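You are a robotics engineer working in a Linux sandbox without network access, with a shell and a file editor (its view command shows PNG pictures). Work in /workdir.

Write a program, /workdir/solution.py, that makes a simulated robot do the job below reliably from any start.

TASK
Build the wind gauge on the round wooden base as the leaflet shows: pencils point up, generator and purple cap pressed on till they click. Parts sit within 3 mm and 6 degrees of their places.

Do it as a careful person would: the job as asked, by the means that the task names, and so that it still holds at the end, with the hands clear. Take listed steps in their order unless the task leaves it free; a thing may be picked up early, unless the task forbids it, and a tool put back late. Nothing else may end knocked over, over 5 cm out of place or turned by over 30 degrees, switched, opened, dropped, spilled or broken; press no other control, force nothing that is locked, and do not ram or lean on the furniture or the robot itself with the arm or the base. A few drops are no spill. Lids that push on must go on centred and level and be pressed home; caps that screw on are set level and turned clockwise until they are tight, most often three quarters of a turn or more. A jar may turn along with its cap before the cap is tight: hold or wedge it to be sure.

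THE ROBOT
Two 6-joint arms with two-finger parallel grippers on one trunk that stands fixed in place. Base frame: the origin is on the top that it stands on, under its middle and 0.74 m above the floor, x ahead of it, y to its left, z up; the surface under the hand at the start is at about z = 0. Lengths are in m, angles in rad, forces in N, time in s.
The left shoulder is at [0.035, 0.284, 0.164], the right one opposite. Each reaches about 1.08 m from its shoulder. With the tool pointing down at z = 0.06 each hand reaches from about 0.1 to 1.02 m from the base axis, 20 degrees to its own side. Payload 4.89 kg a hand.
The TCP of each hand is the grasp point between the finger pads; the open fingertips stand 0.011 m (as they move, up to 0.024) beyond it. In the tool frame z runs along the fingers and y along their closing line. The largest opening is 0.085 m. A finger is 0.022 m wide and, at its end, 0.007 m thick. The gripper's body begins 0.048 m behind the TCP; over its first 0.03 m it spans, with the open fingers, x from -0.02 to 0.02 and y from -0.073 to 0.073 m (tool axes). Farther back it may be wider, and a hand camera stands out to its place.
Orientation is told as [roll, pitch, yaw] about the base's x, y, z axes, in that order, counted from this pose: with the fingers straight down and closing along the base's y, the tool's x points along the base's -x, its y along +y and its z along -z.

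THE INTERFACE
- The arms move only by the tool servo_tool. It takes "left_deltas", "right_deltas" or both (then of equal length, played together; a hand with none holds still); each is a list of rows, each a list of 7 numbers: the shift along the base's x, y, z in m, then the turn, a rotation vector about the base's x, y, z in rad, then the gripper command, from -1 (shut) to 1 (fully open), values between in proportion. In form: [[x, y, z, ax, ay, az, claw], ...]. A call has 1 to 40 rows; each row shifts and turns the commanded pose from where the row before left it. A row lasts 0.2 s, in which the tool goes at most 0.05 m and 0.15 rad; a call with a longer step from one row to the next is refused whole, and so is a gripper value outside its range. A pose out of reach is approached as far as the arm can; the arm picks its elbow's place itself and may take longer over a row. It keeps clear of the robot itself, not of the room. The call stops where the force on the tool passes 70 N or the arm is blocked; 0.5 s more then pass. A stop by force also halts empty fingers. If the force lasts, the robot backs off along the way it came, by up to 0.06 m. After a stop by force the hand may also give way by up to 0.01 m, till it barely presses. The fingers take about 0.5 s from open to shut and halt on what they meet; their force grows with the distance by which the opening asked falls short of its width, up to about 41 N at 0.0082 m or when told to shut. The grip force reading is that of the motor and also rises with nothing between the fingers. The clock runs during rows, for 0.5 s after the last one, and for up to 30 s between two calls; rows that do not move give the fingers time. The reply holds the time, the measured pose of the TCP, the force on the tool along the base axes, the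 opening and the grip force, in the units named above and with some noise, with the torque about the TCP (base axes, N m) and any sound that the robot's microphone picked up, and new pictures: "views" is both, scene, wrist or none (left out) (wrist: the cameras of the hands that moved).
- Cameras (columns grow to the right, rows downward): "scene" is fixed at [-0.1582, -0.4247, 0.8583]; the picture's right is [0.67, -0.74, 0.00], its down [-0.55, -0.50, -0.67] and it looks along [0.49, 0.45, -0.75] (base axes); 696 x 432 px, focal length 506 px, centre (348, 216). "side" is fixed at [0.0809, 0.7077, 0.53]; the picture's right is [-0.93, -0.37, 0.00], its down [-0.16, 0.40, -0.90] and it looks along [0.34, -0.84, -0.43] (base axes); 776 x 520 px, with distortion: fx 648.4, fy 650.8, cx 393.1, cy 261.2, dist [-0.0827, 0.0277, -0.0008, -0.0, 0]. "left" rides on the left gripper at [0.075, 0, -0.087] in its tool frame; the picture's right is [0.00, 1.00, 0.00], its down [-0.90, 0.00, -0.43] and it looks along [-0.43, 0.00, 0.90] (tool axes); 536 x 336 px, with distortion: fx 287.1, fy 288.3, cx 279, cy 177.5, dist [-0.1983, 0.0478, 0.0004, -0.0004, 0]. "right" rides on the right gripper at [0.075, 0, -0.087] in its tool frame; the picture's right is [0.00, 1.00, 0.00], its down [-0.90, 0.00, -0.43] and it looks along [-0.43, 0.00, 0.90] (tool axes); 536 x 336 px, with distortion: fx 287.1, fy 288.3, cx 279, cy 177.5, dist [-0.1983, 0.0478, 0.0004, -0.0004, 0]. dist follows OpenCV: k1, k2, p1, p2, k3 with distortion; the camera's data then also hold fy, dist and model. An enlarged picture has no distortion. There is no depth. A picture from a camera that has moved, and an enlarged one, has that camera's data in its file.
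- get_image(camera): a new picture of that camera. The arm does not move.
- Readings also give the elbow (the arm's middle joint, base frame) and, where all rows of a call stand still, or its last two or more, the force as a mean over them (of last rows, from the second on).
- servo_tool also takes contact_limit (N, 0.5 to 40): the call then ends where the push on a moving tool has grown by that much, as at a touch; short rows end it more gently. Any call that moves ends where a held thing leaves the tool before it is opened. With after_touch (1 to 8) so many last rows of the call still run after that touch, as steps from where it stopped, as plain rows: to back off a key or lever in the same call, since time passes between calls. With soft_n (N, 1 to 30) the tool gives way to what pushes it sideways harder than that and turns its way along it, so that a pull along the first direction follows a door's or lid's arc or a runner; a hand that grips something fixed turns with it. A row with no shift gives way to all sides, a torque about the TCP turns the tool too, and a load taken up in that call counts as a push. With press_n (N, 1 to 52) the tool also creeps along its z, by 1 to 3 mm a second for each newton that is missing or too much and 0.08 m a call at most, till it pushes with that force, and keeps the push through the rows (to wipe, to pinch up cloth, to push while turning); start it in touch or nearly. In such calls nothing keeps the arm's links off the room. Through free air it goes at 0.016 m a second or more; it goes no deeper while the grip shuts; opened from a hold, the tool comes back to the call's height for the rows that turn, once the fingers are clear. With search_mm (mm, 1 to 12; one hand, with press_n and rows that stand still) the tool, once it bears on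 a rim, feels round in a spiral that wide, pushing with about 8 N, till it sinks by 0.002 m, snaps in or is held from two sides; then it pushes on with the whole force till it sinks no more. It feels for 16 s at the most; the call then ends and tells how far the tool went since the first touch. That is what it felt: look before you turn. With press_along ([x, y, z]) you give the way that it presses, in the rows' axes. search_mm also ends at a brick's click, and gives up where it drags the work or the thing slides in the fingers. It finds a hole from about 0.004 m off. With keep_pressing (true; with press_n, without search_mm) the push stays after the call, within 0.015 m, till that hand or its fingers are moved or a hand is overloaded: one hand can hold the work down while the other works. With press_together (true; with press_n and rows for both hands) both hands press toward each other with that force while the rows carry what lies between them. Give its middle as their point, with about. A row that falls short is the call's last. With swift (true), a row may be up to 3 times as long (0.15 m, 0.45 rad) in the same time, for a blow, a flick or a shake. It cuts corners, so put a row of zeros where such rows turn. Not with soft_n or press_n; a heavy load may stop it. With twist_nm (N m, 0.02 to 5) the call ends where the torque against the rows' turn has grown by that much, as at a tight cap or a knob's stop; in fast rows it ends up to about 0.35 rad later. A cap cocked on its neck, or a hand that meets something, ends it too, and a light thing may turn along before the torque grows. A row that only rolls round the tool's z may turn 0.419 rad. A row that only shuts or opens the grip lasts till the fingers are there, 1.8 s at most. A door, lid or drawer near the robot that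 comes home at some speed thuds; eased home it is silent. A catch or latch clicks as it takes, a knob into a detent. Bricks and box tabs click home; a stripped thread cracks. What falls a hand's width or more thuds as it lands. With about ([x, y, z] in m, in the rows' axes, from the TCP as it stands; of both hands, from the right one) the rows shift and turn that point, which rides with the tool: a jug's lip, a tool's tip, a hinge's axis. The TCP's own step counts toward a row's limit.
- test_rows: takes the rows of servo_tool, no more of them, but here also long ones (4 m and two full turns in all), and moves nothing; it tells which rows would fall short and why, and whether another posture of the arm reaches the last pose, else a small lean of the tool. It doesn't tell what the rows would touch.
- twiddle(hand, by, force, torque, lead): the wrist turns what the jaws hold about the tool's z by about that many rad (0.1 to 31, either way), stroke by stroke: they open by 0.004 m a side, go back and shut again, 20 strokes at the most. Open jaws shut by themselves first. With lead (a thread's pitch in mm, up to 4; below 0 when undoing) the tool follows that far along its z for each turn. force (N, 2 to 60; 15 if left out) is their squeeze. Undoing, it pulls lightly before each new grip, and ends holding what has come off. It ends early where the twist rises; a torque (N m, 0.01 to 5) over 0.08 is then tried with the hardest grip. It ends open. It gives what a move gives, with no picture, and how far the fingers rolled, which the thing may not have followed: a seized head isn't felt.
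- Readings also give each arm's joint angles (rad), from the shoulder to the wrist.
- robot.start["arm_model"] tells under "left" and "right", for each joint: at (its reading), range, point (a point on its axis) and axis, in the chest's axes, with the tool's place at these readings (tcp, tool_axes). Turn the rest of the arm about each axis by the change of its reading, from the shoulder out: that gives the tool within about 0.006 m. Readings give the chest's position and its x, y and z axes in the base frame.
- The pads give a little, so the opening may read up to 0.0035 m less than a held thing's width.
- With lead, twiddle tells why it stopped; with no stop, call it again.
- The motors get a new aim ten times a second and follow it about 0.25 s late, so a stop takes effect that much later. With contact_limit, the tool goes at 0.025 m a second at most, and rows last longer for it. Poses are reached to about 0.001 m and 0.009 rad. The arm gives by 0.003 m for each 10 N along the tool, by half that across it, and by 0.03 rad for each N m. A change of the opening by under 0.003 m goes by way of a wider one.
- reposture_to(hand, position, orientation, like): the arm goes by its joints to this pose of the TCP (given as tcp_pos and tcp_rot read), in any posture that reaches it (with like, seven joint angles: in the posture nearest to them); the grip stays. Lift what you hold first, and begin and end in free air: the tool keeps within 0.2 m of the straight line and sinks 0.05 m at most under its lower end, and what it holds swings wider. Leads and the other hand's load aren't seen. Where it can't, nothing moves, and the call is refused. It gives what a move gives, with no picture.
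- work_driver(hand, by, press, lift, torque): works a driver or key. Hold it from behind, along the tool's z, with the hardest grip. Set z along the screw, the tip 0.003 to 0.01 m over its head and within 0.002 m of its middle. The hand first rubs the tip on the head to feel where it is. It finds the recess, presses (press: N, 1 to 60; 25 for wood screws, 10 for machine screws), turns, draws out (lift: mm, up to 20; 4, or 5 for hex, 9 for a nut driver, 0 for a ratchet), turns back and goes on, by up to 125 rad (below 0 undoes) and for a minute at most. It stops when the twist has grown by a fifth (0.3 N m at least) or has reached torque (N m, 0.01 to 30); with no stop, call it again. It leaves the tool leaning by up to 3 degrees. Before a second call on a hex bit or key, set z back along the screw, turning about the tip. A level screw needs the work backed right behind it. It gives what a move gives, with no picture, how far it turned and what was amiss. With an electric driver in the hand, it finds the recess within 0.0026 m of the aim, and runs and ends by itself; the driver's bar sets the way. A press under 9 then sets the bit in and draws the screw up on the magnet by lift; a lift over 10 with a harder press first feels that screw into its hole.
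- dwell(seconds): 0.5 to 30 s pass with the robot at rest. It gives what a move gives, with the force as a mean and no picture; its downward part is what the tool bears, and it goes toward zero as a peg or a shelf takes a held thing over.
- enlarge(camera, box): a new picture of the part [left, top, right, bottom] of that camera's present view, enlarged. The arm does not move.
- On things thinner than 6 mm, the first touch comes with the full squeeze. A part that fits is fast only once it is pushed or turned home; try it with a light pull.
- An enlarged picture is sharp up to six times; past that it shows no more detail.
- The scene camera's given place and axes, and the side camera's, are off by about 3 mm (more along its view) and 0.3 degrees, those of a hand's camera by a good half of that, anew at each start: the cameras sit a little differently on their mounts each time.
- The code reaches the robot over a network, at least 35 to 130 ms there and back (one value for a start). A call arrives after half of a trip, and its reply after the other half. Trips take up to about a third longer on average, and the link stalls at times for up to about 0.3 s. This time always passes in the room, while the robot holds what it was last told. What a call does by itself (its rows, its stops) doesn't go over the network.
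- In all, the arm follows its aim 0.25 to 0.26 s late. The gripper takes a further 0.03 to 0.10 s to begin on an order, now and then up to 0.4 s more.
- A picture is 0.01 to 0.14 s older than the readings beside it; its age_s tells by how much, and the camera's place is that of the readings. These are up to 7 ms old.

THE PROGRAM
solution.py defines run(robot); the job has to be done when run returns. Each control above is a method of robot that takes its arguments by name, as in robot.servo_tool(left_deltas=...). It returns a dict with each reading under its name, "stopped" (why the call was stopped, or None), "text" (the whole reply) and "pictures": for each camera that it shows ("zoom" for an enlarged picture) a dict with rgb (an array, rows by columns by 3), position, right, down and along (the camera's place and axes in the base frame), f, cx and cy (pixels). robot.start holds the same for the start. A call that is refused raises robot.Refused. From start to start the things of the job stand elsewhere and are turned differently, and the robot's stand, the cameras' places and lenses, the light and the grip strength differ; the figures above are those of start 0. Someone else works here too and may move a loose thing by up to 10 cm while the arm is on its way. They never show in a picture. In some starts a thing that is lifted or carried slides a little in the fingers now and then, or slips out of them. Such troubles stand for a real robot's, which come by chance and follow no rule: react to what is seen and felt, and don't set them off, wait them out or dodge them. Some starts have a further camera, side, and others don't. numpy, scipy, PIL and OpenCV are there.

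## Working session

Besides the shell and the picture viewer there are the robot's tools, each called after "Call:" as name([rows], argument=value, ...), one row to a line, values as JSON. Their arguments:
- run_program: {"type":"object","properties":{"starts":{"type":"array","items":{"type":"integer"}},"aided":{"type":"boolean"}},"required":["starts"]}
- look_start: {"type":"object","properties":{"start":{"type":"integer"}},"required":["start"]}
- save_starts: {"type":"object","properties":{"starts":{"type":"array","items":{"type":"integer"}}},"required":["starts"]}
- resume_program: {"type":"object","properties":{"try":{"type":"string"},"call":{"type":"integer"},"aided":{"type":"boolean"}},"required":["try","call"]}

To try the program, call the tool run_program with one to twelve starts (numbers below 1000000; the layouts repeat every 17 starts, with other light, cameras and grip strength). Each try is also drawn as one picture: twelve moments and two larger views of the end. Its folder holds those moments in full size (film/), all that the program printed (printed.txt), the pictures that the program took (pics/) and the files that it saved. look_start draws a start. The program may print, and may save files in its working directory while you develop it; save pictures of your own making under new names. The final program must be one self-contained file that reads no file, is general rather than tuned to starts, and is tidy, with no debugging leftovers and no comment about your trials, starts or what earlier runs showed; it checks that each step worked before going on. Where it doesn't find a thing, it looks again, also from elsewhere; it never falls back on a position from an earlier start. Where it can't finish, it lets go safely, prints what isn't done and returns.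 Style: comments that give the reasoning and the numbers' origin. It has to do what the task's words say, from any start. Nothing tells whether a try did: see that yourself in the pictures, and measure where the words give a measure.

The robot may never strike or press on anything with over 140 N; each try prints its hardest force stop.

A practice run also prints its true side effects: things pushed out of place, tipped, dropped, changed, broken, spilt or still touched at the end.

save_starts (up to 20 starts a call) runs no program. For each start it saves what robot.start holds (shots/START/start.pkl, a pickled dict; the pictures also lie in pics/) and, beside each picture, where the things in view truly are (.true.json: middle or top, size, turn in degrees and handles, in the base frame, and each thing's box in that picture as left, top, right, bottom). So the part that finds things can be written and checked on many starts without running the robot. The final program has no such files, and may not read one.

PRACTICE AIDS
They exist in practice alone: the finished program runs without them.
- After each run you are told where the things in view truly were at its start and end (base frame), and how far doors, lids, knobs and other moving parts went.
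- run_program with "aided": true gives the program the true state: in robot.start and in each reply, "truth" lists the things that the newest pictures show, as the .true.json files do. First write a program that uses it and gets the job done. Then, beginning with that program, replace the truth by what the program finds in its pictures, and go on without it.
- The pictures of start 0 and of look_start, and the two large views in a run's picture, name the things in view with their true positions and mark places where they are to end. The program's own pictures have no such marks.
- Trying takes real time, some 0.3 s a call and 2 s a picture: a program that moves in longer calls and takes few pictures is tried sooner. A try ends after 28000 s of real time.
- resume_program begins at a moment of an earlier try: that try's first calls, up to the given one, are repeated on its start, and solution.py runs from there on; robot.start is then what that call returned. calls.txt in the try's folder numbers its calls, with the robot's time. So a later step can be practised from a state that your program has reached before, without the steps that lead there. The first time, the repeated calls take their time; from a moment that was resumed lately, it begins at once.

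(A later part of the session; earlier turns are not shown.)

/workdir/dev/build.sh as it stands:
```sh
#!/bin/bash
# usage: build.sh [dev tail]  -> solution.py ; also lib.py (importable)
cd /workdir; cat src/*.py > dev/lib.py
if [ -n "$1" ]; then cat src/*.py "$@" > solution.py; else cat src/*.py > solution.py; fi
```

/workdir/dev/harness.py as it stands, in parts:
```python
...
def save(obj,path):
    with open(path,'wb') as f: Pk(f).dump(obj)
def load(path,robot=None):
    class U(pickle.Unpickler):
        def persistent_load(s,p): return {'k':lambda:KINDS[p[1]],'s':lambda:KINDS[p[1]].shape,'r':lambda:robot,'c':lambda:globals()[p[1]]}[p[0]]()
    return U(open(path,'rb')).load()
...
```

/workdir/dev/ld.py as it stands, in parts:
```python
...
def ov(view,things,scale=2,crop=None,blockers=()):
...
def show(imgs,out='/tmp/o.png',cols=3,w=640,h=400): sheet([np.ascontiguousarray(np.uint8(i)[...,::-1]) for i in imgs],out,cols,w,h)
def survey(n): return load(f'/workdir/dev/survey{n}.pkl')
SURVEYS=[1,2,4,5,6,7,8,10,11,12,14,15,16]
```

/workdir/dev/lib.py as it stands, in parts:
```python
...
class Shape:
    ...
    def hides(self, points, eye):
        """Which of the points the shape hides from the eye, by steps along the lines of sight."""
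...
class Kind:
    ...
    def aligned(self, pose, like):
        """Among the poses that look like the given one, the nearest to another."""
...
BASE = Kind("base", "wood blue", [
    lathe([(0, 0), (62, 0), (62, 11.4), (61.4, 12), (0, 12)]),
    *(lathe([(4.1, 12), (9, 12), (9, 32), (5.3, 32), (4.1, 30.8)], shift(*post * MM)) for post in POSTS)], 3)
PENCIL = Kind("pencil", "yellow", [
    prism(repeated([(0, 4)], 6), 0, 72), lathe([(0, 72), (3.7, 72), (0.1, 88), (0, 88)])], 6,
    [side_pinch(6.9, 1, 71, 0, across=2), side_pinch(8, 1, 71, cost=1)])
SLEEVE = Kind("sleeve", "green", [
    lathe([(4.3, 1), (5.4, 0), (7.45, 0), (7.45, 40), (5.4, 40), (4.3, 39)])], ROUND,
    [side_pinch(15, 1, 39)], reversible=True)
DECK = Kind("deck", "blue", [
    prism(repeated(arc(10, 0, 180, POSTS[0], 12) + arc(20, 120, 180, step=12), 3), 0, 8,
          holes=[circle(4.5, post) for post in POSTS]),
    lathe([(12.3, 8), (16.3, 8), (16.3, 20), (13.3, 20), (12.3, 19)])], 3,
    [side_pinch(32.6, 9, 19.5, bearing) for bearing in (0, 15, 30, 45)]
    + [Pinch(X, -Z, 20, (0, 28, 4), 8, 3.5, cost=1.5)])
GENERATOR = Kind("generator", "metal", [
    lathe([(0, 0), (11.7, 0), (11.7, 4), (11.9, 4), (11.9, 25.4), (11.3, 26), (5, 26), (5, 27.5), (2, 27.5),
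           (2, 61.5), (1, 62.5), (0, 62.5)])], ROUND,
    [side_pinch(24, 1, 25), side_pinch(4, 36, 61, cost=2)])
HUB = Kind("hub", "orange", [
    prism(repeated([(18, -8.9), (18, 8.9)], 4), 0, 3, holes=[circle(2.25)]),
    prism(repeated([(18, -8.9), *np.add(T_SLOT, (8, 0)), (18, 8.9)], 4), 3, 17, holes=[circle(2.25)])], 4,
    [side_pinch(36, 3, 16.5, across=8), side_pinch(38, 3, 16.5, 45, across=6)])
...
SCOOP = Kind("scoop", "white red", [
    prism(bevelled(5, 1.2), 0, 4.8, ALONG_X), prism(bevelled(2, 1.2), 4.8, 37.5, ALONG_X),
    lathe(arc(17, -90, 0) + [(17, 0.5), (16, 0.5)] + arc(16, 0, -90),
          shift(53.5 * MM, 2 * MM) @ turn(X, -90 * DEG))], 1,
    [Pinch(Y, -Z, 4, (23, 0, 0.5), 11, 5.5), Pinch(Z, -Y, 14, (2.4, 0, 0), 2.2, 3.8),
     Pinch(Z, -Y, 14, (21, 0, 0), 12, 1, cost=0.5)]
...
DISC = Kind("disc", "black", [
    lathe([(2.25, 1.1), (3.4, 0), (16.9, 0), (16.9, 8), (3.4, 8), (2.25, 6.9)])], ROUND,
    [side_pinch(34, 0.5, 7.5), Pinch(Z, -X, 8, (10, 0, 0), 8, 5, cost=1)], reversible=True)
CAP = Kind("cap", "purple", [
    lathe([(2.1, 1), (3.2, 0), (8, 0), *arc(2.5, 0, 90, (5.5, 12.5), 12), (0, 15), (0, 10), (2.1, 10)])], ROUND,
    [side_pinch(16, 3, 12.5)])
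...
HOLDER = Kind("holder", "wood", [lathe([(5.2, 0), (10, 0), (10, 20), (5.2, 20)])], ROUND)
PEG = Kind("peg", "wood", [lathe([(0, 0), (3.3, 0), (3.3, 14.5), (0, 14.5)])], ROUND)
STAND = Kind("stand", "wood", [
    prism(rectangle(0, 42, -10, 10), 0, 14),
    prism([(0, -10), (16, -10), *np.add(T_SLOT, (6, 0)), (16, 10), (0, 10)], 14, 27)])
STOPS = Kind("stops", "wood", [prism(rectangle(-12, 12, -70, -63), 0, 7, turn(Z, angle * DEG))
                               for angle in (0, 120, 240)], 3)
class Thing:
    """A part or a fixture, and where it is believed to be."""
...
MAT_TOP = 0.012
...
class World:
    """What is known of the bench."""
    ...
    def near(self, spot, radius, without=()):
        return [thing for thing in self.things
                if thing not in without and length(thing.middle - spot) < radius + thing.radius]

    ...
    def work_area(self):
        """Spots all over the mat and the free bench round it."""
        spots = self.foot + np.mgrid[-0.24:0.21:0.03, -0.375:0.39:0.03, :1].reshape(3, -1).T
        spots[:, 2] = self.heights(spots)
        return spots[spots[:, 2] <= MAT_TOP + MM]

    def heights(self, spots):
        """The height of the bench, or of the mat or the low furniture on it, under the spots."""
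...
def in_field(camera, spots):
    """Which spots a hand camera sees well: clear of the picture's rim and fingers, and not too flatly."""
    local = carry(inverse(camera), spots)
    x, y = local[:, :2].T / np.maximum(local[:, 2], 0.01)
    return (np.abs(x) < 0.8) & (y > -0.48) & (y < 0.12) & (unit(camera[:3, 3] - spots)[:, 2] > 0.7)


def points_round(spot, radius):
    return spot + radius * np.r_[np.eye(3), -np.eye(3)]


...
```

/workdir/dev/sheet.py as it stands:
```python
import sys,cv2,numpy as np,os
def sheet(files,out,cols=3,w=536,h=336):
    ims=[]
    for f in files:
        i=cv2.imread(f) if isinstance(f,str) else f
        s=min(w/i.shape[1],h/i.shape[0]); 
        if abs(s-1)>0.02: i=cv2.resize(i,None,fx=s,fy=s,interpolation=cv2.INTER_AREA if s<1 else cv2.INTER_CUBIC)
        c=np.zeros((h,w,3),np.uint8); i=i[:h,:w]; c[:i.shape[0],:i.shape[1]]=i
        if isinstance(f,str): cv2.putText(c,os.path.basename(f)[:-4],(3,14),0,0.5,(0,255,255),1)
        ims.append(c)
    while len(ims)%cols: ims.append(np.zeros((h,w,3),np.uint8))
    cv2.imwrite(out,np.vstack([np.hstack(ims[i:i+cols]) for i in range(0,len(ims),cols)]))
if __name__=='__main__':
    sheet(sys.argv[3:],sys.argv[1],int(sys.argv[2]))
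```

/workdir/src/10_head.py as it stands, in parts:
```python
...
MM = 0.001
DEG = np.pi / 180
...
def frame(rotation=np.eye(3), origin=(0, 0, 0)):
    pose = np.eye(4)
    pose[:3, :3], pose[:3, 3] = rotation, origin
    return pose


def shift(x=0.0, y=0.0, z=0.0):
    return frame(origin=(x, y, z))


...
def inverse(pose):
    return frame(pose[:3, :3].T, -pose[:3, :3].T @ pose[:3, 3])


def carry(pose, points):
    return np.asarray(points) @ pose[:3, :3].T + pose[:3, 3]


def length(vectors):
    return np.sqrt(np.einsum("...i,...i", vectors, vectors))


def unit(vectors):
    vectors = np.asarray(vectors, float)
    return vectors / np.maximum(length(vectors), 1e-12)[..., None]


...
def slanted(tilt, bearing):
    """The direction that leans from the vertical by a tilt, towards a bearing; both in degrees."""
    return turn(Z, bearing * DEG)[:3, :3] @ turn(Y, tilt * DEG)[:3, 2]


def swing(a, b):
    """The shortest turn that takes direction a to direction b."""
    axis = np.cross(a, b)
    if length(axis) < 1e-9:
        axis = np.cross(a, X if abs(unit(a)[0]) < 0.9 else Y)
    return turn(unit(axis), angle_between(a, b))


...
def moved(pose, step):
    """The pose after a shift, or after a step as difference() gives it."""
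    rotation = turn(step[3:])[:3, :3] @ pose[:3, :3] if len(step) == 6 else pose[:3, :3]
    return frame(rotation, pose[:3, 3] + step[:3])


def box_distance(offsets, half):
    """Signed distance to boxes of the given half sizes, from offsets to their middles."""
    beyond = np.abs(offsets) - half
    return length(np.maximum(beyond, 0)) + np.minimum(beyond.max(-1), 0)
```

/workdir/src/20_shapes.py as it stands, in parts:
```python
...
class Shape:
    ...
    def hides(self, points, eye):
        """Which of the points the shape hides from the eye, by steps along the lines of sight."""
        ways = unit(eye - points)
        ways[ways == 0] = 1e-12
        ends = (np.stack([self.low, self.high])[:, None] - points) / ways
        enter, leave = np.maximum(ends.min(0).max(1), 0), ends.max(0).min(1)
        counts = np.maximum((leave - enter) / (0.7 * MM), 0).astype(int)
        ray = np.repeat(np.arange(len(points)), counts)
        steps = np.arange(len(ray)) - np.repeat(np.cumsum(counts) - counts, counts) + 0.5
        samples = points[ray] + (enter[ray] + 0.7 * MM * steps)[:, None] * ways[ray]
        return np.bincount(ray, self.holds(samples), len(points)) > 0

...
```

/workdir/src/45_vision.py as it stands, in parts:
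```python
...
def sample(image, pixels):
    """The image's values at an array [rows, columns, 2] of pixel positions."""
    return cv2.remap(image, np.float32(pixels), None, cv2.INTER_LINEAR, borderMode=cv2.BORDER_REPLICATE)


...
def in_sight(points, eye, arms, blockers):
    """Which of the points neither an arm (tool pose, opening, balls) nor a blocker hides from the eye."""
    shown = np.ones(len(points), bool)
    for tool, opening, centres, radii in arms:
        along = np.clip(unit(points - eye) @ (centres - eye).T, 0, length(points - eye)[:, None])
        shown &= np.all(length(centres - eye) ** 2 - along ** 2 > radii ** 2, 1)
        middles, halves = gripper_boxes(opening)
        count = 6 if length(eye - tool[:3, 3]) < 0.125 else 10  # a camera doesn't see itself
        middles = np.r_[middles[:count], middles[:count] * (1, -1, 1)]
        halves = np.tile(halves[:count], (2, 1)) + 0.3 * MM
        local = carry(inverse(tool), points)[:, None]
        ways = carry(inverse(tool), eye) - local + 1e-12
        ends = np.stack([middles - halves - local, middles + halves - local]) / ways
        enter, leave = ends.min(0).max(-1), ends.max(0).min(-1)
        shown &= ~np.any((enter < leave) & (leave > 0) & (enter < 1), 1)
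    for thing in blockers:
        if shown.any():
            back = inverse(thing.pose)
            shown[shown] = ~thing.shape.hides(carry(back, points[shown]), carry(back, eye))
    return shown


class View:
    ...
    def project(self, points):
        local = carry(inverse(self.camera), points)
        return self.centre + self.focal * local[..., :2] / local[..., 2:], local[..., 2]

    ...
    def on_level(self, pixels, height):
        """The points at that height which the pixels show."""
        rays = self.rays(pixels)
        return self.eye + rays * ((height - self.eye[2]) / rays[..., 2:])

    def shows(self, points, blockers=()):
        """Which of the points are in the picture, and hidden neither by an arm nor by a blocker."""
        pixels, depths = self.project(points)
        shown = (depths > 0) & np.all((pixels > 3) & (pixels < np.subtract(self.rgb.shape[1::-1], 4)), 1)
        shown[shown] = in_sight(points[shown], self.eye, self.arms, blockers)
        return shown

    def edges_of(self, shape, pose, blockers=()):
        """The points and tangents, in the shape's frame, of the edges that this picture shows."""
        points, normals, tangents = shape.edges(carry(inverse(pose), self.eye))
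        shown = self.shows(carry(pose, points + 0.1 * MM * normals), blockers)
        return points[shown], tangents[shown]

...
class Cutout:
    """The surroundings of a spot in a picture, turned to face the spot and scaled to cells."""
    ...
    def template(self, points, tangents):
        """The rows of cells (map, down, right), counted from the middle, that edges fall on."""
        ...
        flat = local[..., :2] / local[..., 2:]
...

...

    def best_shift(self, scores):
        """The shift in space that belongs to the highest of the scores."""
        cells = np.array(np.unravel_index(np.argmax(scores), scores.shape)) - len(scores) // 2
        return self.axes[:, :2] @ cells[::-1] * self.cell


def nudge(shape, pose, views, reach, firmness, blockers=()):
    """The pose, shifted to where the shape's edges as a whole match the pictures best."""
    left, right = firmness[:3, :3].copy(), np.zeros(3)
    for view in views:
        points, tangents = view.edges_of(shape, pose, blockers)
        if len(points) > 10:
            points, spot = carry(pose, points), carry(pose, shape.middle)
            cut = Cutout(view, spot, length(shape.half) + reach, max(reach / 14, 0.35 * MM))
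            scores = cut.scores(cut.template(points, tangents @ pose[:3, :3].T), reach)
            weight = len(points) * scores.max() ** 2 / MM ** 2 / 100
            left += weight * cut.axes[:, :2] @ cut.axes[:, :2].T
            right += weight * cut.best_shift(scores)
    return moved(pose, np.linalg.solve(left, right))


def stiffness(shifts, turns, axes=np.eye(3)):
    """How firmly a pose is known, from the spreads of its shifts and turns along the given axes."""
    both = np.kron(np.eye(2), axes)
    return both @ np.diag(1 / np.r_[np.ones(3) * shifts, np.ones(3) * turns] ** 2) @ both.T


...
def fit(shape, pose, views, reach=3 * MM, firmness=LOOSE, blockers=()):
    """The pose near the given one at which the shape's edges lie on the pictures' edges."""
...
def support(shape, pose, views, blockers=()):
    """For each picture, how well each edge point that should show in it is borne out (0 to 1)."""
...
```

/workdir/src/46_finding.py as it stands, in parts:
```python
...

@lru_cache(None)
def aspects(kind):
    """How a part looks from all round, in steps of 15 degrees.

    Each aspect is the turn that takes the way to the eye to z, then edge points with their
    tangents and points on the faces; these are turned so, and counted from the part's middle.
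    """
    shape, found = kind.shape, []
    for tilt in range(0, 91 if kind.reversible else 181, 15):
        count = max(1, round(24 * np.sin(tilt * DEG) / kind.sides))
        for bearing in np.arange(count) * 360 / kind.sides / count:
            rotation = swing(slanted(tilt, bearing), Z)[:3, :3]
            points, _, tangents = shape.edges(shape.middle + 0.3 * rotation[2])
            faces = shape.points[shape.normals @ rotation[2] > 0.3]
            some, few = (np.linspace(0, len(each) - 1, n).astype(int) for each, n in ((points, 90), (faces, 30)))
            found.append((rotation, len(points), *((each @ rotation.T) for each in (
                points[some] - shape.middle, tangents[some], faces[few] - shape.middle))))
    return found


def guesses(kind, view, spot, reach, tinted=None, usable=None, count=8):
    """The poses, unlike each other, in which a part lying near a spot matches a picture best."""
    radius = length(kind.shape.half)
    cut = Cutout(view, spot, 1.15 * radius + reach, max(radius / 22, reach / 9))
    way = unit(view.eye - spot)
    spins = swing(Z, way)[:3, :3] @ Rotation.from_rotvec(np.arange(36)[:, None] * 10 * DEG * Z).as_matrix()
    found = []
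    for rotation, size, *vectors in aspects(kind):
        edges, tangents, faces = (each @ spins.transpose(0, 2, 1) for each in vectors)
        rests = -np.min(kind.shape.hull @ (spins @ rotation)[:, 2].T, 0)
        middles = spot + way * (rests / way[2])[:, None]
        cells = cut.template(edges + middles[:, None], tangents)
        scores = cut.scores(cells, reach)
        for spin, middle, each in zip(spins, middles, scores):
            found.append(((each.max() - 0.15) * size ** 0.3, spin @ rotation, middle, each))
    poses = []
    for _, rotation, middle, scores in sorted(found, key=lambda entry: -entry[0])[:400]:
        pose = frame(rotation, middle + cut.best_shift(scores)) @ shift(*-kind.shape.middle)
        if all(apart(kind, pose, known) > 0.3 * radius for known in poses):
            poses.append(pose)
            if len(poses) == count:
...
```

View /tmp/o.png

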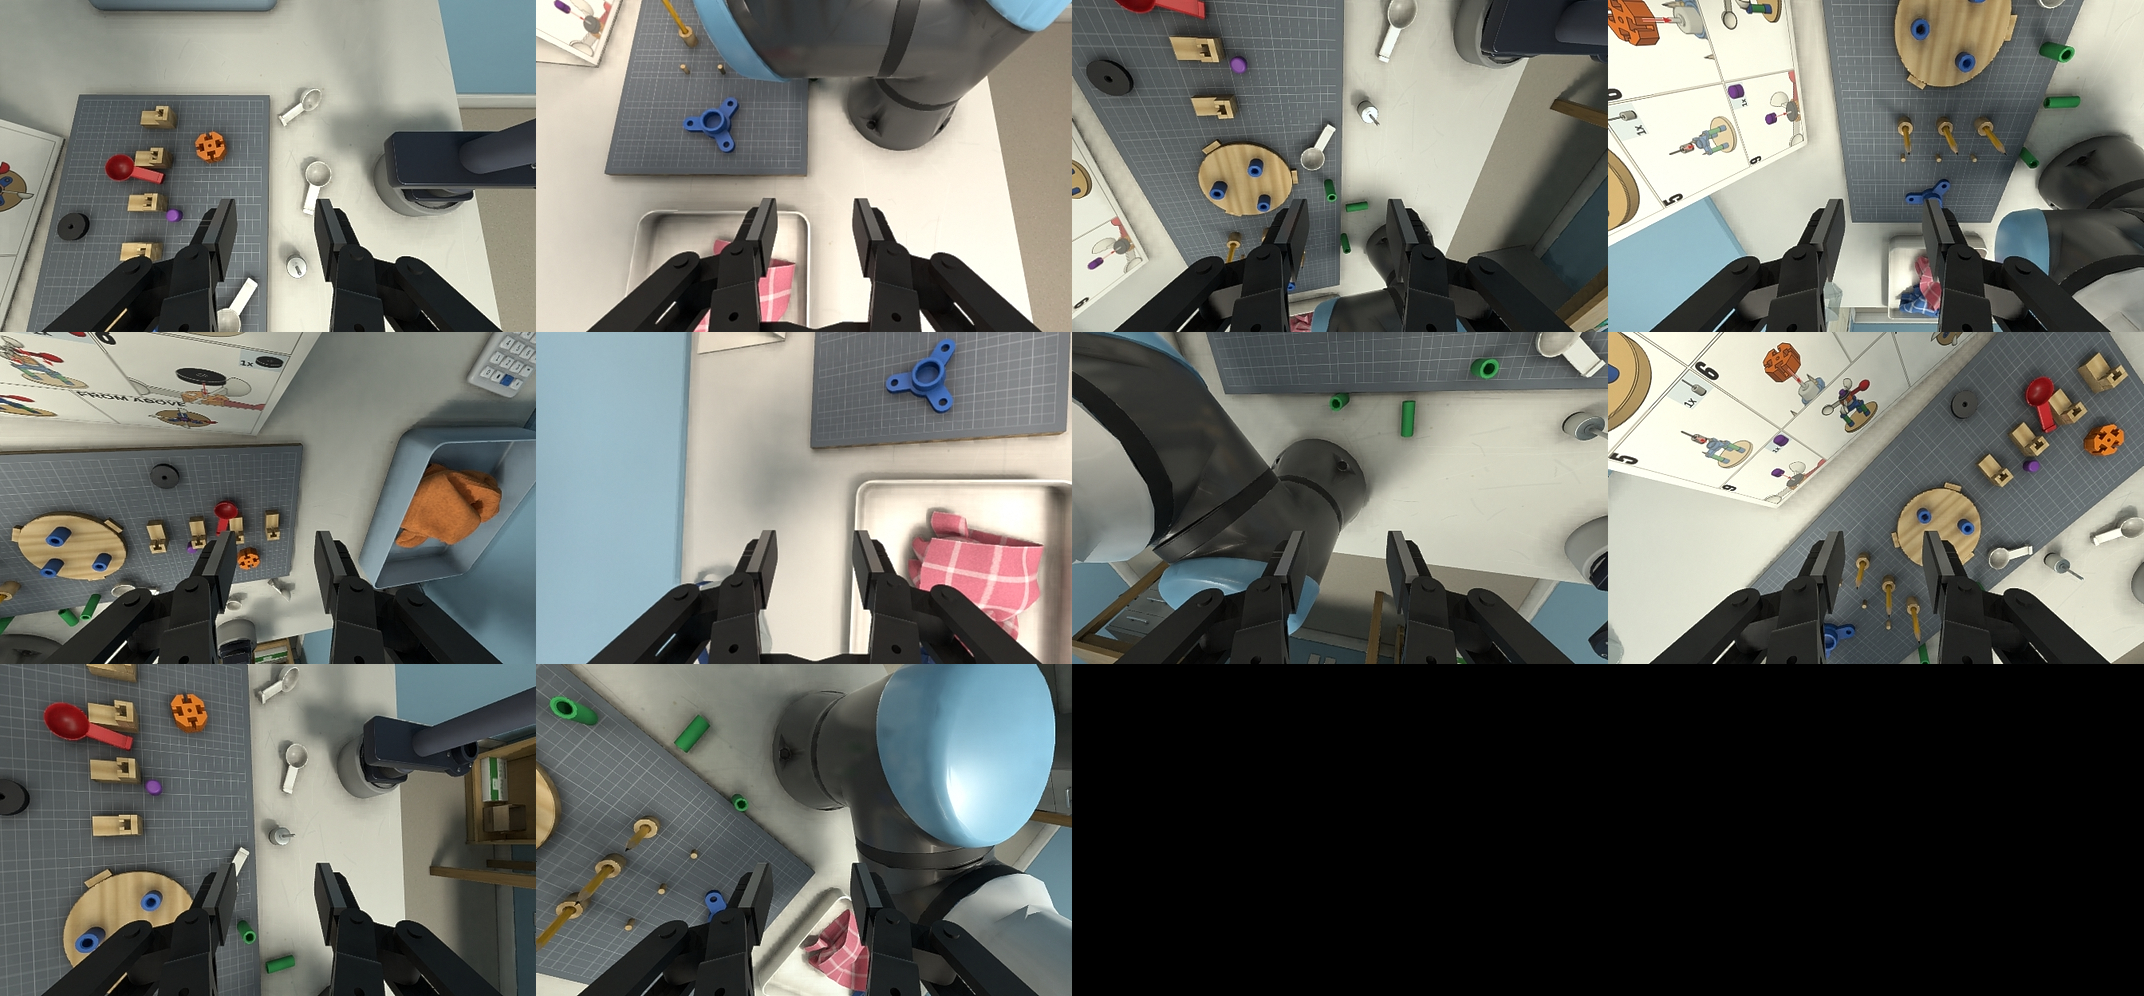

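```bash
cd /workdir && python - <<'EOF'
import re
p='src/10_head.py'; s=open(p).read()
s=s.replace('''    return length(np.maximum(beyond, 0)) + np.minimum(beyond.max(-1), 0)
''','''    return length(np.maximum(beyond, 0)) + np.minimum(beyond.max(-1), 0)


def box_crossing(offsets, ways, half):
    """After how many of its ways a ray enters and leaves a box, from an offset to its middle."""
    ways = np.where(ways == 0, 1e-12, ways)
    middle, spread = -offsets / ways, half / np.abs(ways)
    return np.maximum((middle - spread).max(-1), 0), (middle + spread).min(-1)
''')
open(p,'w').write(s)
p='src/20_shapes.py'; s=open(p).read()
s=s.replace('''        ways[ways == 0] = 1e-12
        ends = (np.stack([self.low, self.high])[:, None] - points) / ways
        enter, leave = np.maximum(ends.min(0).max(1), 0), ends.max(0).min(1)
''','''        enter, leave = box_crossing(points - self.middle, ways, self.half)
''')
open(p,'w').write(s)
p='src/45_vision.py'; s=open(p).read()
s=s.replace('''        ways = carry(inverse(tool), eye) - local + 1e-12
        ends = np.stack([middles - halves - local, middles + halves - local]) / ways
        enter, leave = ends.min(0).max(-1), ends.max(0).min(-1)
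        shown &= ~np.any((enter < leave) & (leave > 0) & (enter < 1), 1)
''','''        enter, leave = box_crossing(local - middles, carry(inverse(tool), eye) - local, halves)
        shown &= ~np.any(enter < np.minimum(leave, 1), 1)
''')
a=s.index('    def best_shift(self, scores):'); b=s.index('def stiffness(')
s=s[:a]+'''    def best_shift(self, scores):
        """The shift in space that belongs to the highest of the scores."""
        cells = np.array(np.unravel_index(np.argmax(scores), scores.shape)) - len(scores) // 2
        return self.axes[:, :2] @ cells[::-1] * self.cell


def nudge(shape, pose, views, reach, firmness, blockers=()):
    """The pose, shifted to where the shape's edges as a whole match all the pictures best."""
    shifts = np.moveaxis(np.mgrid[-14:15, -14:15, -14:15], 0, -1).reshape(29, -1, 3) * reach / 14
    # A shift has to be worth a few edge points, and more where the pose is firmly known.
    total = -np.sum((shifts @ firmness[:3, :3] / 2 + 4 * shifts / reach ** 2) * shifts, -1)
    for view in views:
        points, tangents = view.edges_of(shape, pose, blockers)
        if len(points) > 10:
            points, spot = carry(pose, points), carry(pose, shape.middle)
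            cut = Cutout(view, spot, length(shape.half) + reach, max(reach / 14, 0.35 * MM))
            scores = cut.scores(cut.template(points, tangents @ pose[:3, :3].T), reach)
            total += len(points) * sample(scores, shifts @ cut.axes[:, :2] / cut.cell + len(scores) // 2)
    return moved(pose, shifts.reshape(-1, 3)[np.argmax(total)])


'''+s[b:]
open(p,'w').write(s)
p='src/46_finding.py'; s=open(p).read()
a=s.index('@lru_cache(None)\ndef aspects')
s=s[:a]+'''@lru_cache(None)
def aspects(kind):
    """How a part looks from all round, in steps of 15 degrees.

    Each aspect is the turn that takes the way to the eye to z, the length of the edges that
    show, and some of their points (counted from the part's middle) and tangents.
    """
    shape, found = kind.shape, []
    for tilt in range(0, 91 if kind.reversible else 181, 15):
        count = max(1, round(24 * np.sin(tilt * DEG) / kind.sides))
        for bearing in np.arange(count) * 360 / kind.sides / count:
            rotation = swing(slanted(tilt, bearing), Z)[:3, :3]
            points, _, tangents = shape.edges(shape.middle + 0.3 * rotation[2])
            some = np.linspace(0, len(points) - 1, 90).astype(int)
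            found.append((rotation, len(points), points[some] - shape.middle, tangents[some]))
    return found


def slant(rotations):
    """By how much a part's axis misses being upright or level, as it is when it rests on the flat."""
    tilts = np.arccos(np.clip(rotations[..., 2, 2], -1, 1))
    return tilts - np.round(tilts / (np.pi / 2)) * np.pi / 2


def guesses(kind, view, spot, count=5):
    """The poses, unlike each other, in which a part lying near a spot matches a picture best."""
    radius = length(kind.shape.half)
    reach = max(0.6 * radius, 12 * MM)
    cut = Cutout(view, spot, 1.15 * radius + reach, reach / 14)
    way = unit(view.eye - spot)
    spins = swing(Z, way)[:3, :3] @ Rotation.from_rotvec(np.arange(36)[:, None] * 10 * DEG * Z).as_matrix()
    found = []
    for rotation, size, *vectors in aspects(kind):
        rotations = spins @ rotation
        resting = np.abs(slant(rotations)) < 10 * DEG  # these are set straight, and preferred
        rotations = Rotation.from_rotvec(unit(np.cross(rotations[:, :, 2], Z)) * (
            slant(rotations) * resting)[:, None]).as_matrix() @ rotations
        edges, tangents = (each @ rotations.transpose(0, 2, 1) for each in vectors)
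        middles = spot - way * np.min(kind.shape.hull @ rotations[:, 2].T, 0)[:, None] / way[2]
        scores = cut.scores(cut.template(edges + middles[:, None], tangents), reach)
        merits = (scores.max((1, 2)) - 0.15) * size ** 0.3 * (1 + 0.1 * resting)
        found += zip(merits, rotations, middles, scores)
    poses = []
    for _, rotation, middle, scores in sorted(found, key=lambda entry: -entry[0])[:400]:
        pose = frame(rotation, middle + cut.best_shift(scores)) @ shift(*-kind.shape.middle)
        if all(apart(kind, pose, known) > 0.3 * radius for known in poses):
            poses.append(pose)
            if len(poses) == count:
                break
    return poses


def apart(kind, pose, other_pose):
    """How far the corners of a part lie from each other in two poses."""
    corners = Thing(kind, other_pose).corners()
    return length(Thing(kind, kind.aligned(pose, other_pose)).corners() - corners).mean()


'''
open(p,'w').write(s)
EOF
cat > dev/e_id.py <<'EOF'
from ld import *
K={'half pencil':PENCIL,'spacer sleeve':SLEEVE,'tower deck':DECK,'rotor hub':HUB,'wind scoop':SCOOP,'locking disc':DISC,'small generator':GENERATOR,'spindle cap':CAP}
def fixtures(pose):
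    o=shift(*pose[:2,3],MAT_TOP); T=[Thing(BASE,pose),Thing(STOPS,pose)]
    for x in(-.065,-.01,.045): T+=[Thing(HOLDER,o@shift(x,.115)),Thing(PEG,o@shift(x,.17))]
    for y in(-.112,-.17,-.228,-.286): T+=[Thing(STAND,o@shift(-.008,y))]
    return T
rng=np.random.default_rng(0); res=[]
for n in map(int,sys.argv[1:]):
    out,truth,pose,err=survey(n); w=World(); w.foot=pose[:3,3]*(1,1,0); w.things=fixtures(pose)
    wides=[v for t,v in out if t=='wide']
    for t,v in out:
        if isinstance(t,str): continue
        k=K[t[0]]; c=np.array(t[1]); t0=time.time()
        h=w.heights(c)[0]; h=h if h<0.02 else 0
        spot=v.on_level(v.project(c+rng.normal(0,3*MM,3))[0],h)
        G=guesses(k,v,spot); t1=time.time(); bl=w.near(c,0.1)
        W=[x for x in wides if x.shows(points_round(c,0.02)).all() and length(x.eye-v.eye)>0.05]
        W=sorted(W,key=lambda x:length(x.eye-c))[:2]; V=[v]+W
        F=[]
        for g in G:
            for reach in (12*MM,4*MM): g=fit(k.shape,g,V,reach,stiffness((0.01,0.01,0.004),0.2),bl)
            F.append(g)
        S=[support(k.shape,f,V,bl) for f in F]; ev=[np.sum(np.concatenate(s)-0.35) for s in S]; i=int(np.argmax(ev))
        e=(carry(F[i],k.shape.middle)-c)*1000
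        print(n,k.name,len(V),'rank',i,'err',e,'sup',np.array([s.mean() for s in S[i]]),'ev%.0f'%ev[i],'t%.1f %.1f'%(t1-t0,time.time()-t1),'BAD' if length(e)>4 else '')
        res.append((n,k,V,F[i],length(e),c))
save(res,f'/tmp/id{sys.argv[1]}.pkl')
EOF
dev/build.sh; (dev/py dev/e_id.py 1 2 4 5 6 7 > /tmp/a.txt 2>&1 &  dev/py dev/e_id.py 8 10 11 12 14 15 16 > /tmp/b.txt 2>&1; wait); cat /tmp/a.txt /tmp/b.txt | grep -c .; cat /tmp/a.txt /tmp/b.txt | grep BAD; head -16 /tmp/a.txt
```

```text
195
1 deck 3 rank 0 err [-13.55  -7.78   0.08] sup [0.86 0.82 0.61] ev1146 t0.4 3.3 BAD
1 pencil 2 rank 0 err [-6.04  6.13  8.36] sup [0.52 0.46] ev65 t0.1 1.4 BAD
2 pencil 3 rank 0 err [2.12 0.17 8.6 ] sup [0.59 0.68 0.73] ev236 t0.0 1.7 BAD
2 deck 3 rank 1 err [15.    4.08  4.02] sup [0.84 0.84 0.84] ev1472 t0.1 3.1 BAD
4 cap 3 rank 0 err [ 0.83 -1.28 -3.76] sup [0.57 0.55 0.82] ev85 t0.0 0.5 BAD
4 pencil 2 rank 4 err [-17.88  27.61 -16.66] sup [0.45 0.37] ev42 t0.1 1.3 BAD
4 sleeve 2 rank 1 err [ 4.82 -6.75 18.24] sup [0.57 0.73] ev101 t0.0 0.7 BAD
4 deck 3 rank 0 err [12.64 -9.45  2.  ] sup [0.37 0.76 0.78] ev811 t0.1 3.3 BAD
5 scoop 2 rank 0 err [-17.17   5.45  12.79] sup [0.58 0.42] ev105 t0.3 1.4 BAD
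5 deck 2 rank 0 err [-13.14  -7.83  -0.54] sup [0.86 0.81] ev937 t0.1 2.2 BAD
6 pencil 2 rank 0 err [-7.32 -0.03  7.9 ] sup [0.62 0.39] ev98 t0.1 1.3 BAD
6 deck 3 rank 0 err [-12.91  -7.9   -0.8 ] sup [0.71 0.63 0.6 ] ev772 t0.1 3.4 BAD
6 scoop 3 rank 2 err [1.55 0.44 6.13] sup [0.49 0.45 0.42] ev112 t0.3 1.9 BAD
6 generator 3 rank 0 err [ 0.55 -1.86 -4.54] sup [0.34 0.68 0.66] ev233 t0.0 1.4 BAD
7 deck 3 rank 1 err [-14.56  -4.71  -2.14] sup [0.93 0.86 0.7 ] ev1287 t0.1 3.2 BAD
8 scoop 3 rank 3 err [ 1.86 -0.58  7.48] sup [0.65 0.52 0.61] ev277 t0.7 2.1 BAD
8 pencil 2 rank 0 err [ 1.56 -0.08 15.08] sup [0.68 0.23] ev107 t0.1 1.3 BAD
8 deck 3 rank 0 err [-13.58  -7.61  -0.02] sup [0.87 0.78 0.7 ] ev1084 t0.4 3.2 BAD
10 deck 2 rank 1 err [-13.72  -7.62  -0.43] sup [0.86 0.81] ev929 t0.1 2.2 BAD
10 cap 3 rank 3 err [-3.84 -0.98  2.76] sup [0.54 0.56 0.47] ev54 t0.0 0.6 BAD
11 pencil 1 rank 1 err [ 5.63  0.48 21.81] sup [0.67] ev130 t0.0 0.6 BAD
11 pencil 2 rank 2 err [-2.44  0.22 -3.37] sup [0.48 0.45] ev75 t0.1 1.2 BAD
12 scoop 1 rank 0 err [-0.84  0.73 -4.71] sup [0.71] ev186 t0.3 0.7 BAD
12 pencil 2 rank 0 err [-2.19  0.72 10.75] sup [0.59 0.34] ev88 t0.1 1.3 BAD
12 pencil 2 rank 0 err [  7.79   2.1  -10.93] sup [0.7  0.17] ev17 t0.1 1.2 BAD
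14 pencil 2 rank 1 err [ 4.44 -7.8   2.19] sup [0.22 0.38] ev-7 t0.1 1.2 BAD
14 pencil 2 rank 0 err [  0.69  -1.43 -12.05] sup [0.6  0.33] ev11 t0.1 1.2 BAD
15 pencil 2 rank 3 err [-34.42  16.4    8.94] sup [0.46 0.29] ev37 t0.1 1.2 BAD
16 generator 3 rank 0 err [19.39  3.95  1.43] sup [0.27 0.49 0.42] ev36 t0.0 1.3 BAD
16 pencil 3 rank 0 err [-0.23 -0.46  6.69] sup [0.69 0.33 0.26] ev68 t0.1 2.1 BAD
1 scoop 2 rank 0 err [-0.83 -1.29 -1.02] sup [0.73 0.56] ev302 t0.7 1.3 
1 scoop 2 rank 0 err [ 0.03 -0.29  0.28] sup [0.63 0.61] ev251 t0.3 1.4 
1 disc 2 rank 0 err [-0.27 -0.13  0.55] sup [0.86 0.77] ev206 t0.0 0.7 
1 deck 3 rank 0 err [-13.55  -7.78   0.08] sup [0.86 0.82 0.61] ev1146 t0.4 3.3 BAD
1 sleeve 3 rank 0 err [ 0.28 -0.86  2.42] sup [0.86 0.59 0.43] ev184 t0.0 1.0 
1 hub 3 rank 1 err [-0.43  0.12 -1.73] sup [0.73 0.6  0.48] ev459 t0.2 1.3 
1 cap 3 rank 3 err [-0.04 -0.29 -0.6 ] sup [0.88 0.98 0.92] ev147 t0.0 0.6 
1 pencil 2 rank 0 err [-6.04  6.13  8.36] sup [0.52 0.46] ev65 t0.1 1.4 BAD
1 pencil 3 rank 2 err [-0.3  -0.2   0.09] sup [0.75 0.5  0.64] ev233 t0.1 1.9 
1 sleeve 3 rank 0 err [-0.43 -0.29  0.11] sup [0.82 0.68 0.58] ev224 t0.0 0.9 
1 pencil 2 rank 2 err [-0.23 -0.52 -0.04] sup [0.76 0.63] ev209 t0.1 1.4 
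1 sleeve 3 rank 0 err [-0.9  -0.09 -0.72] sup [0.86 0.63 0.64] ev247 t0.0 0.9 
1 scoop 2 rank 0 err [ 0.05 -0.24  0.05] sup [0.64 0.62] ev284 t0.3 1.4 
1 scoop 3 rank 1 err [2.52 0.54 0.21] sup [0.6  0.49 0.43] ev236 t0.3 2.0 
1 generator 2 rank 0 err [ 0.03 -0.54  0.01] sup [0.71 0.44] ev168 t0.1 1.0 
2 scoop 2 rank 0 err [0.81 0.23 2.64] sup [0.73 0.74] ev397 t0.3 1.3 
```

```bash
cd /workdir && cat > dev/e_v1.py <<'EOF'
from ld import *
res=load('/tmp/id1.pkl')+load('/tmp/id8.pkl')
bad=[r for r in res if r[4]>4 and r[1] is not DECK and (r[1] is PENCIL)==(sys.argv[1]=='p')]
ims=[]
for n,k,V,p,e,c in bad[:10]:
    ims+=[ov(V[0],[(k.shape,p)]),ov(V[min(1,len(V)-1)],[(k.shape,p)],4,crop=25)]
show(ims,cols=4,w=480,h=300)
print([(r[0],r[1].name,round(r[4])) for r in bad[:10]])
EOF
dev/py dev/e_v1.py n
```

```text
[(4, 'cap', 4), (4, 'sleeve', 20), (5, 'scoop', 22), (6, 'scoop', 6), (6, 'generator', 5), (8, 'scoop', 8), (10, 'cap', 5), (12, 'scoop', 5), (16, 'generator', 20)]
```

View /tmp/o.png

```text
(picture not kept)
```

```bash
cd /workdir && cat > dev/e_col.py <<'EOF'
from ld import *
res=load('/tmp/id1.pkl')+load('/tmp/id8.pkl')
import collections
D=collections.defaultdict(list)
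def hsv(c): return cv2.cvtColor(np.float32(c)[None]/255,cv2.COLOR_RGB2HSV)[0]
def faces(v,shape,p):
    eye=carry(inverse(p),v.eye); pts=shape.points+0.3*MM*shape.normals
    ok=np.sum(unit(eye-pts)*shape.normals,1)>0.35; pts=pts[ok][::3]; pts=pts[~shape.hides(pts,eye)]; pts=carry(p,pts); pts=pts[v.shows(pts)]
    return sample(v.rgb,v.project(pts)[0][None])[0]
for n,k,V,p,e,c in res:
    if e>2.5 and k is not DECK: continue
    for v in V[:2]:
        try: col=faces(v,k.shape,p)
        except Exception: continue
        h=hsv(col); name=k.name
        if k is SCOOP: name='red' if np.median(h[:,1])>0.4 else 'white'
        h[:,0]=(h[:,0]+20)%360-20
        D[name].append(np.percentile(h,[15,50,85],axis=0).T.ravel())
for n in SURVEYS:
    out,truth,pose,err=survey(n); w=World(); w.foot=pose[:3,3]*(1,1,0)
    for t,v in out:
        if t=='wide':
            sp=w.work_area(); sp=sp[v.shows(sp)&in_field(v.camera,sp)]
            for name,m in(('mat',sp[:,2]>0.005),('bench',sp[:,2]<0.005)):
                if m.sum()>15:
                    h=hsv(sample(cv2.medianBlur(v.rgb,5),v.project(sp[m])[0][None])[0]); D[name].append(np.percentile(h,[15,50,85],axis=0).T.ravel())
        if t=='cal':
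            h=hsv(faces(v,STAND.shape if 0 else BASE.shape,pose)); D['wood'].append(np.percentile(h,[15,50,85],axis=0).T.ravel())
np.set_printoptions(precision=2)
for k,a in D.items():
    a=np.array(a); print(k,len(a))
    for nm,r in zip(('min','med','max'),(a.min(0),np.median(a,0),a.max(0))): print('   ',nm,'H',r[:3].round(),'S',r[3:6],'V',r[6:])
EOF
dev/py dev/e_col.py
```

```text
white 57
    min H [27. 30. 32.] S [0.01 0.07 0.11] V [0.32 0.47 0.72]
    med H [33. 35. 41.] S [0.09 0.14 0.17] V [0.46 0.7  0.92]
    max H [ 54.  60. 111.] S [0.2  0.22 0.26] V [0.71 0.98 1.  ]
disc 26
    min H [-9.  9. 20.] S [0.01 0.02 0.03] V [0.05 0.15 0.15]
    med H [20. 32. 69.] S [0.05 0.06 0.09] V [0.18 0.22 0.25]
    max H [217. 265. 314.] S [0.16 0.18 0.25] V [0.26 0.31 0.36]
deck 26
    min H [215. 217. 218.] S [0.32 0.45 0.54] V [0.17 0.31 0.56]
    med H [217. 218. 220.] S [0.51 0.6  0.74] V [0.29 0.49 0.69]
    max H [220. 222. 225.] S [0.67 0.7  0.81] V [0.51 0.7  0.85]
hub 26
    min H [16. 21. 24.] S [0.58 0.61 0.78] V [0.26 0.44 0.52]
    med H [21. 25. 27.] S [0.7  0.8  0.93] V [0.39 0.62 0.93]
    max H [26. 29. 30.] S [0.85 0.87 1.  ] V [0.48 1.   1.  ]
cap 19
    min H [271. 278. 279.] S [0.18 0.33 0.48] V [0.15 0.28 0.44]
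    med H [279. 286. 289.] S [0.37 0.49 0.55] V [0.24 0.41 0.61]
    max H [293. 295. 306.] S [0.52 0.57 0.59] V [0.48 0.65 0.78]
pencil 42
    min H [27. 30. 32.] S [0.04 0.09 0.27] V [0.29 0.32 0.38]
    med H [34. 38. 40.] S [0.38 0.68 0.81] V [0.37 0.47 0.56]
    max H [41. 43. 49.] S [0.48 0.83 0.89] V [0.69 0.7  0.72]
sleeve 72
    min H [ 34. 123. 126.] S [0.21 0.43 0.51] V [0.13 0.22 0.34]
    med H [128. 131. 134.] S [0.47 0.58 0.65] V [0.24 0.36 0.53]
    max H [137. 139. 148.] S [0.67 0.69 0.93] V [0.61 0.75 0.84]
red 23
    min H [-3. -2. -1.] S [0.46 0.71 0.83] V [0.3  0.46 0.68]
    med H [-1. -0.  1.] S [0.62 0.76 0.88] V [0.39 0.57 0.8 ]
    max H [0. 1. 6.] S [0.72 0.81 0.91] V [0.56 0.76 1.  ]
generator 22
    min H [20. 28. 33.] S [0.   0.02 0.06] V [0.22 0.31 0.41]
    med H [33. 40. 71.] S [0.04 0.08 0.14] V [0.38 0.51 0.84]
    max H [ 78.  86. 229.] S [0.17 0.21 0.22] V [0.88 1.   1.  ]
wood 104
    min H [32. 32. 33.] S [0.29 0.37 0.41] V [0.27 0.47 0.53]
    med H [33. 34. 42.] S [0.39 0.43 0.47] V [0.52 0.75 0.83]
    max H [ 41.  43. 220.] S [0.46 0.49 0.53] V [0.88 1.   1.  ]
mat 97
    min H [ 0. 14. 28.] S [0.   0.01 0.01] V [0.24 0.31 0.35]
    med H [ 35. 185. 204.] S [0.03 0.04 0.15] V [0.35 0.4  0.49]
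    max H [302. 331. 349.] S [0.14 0.14 0.47] V [0.54 0.58 0.99]
bench 114
    min H [22. 29. 30.] S [0.02 0.05 0.06] V [0.26 0.45 0.64]
    med H [32. 34. 37.] S [0.12 0.13 0.15] V [0.59 0.72 0.82]
    max H [ 90. 110. 145.] S [0.21 0.22 0.51] V [0.95 1.   1.  ]
```

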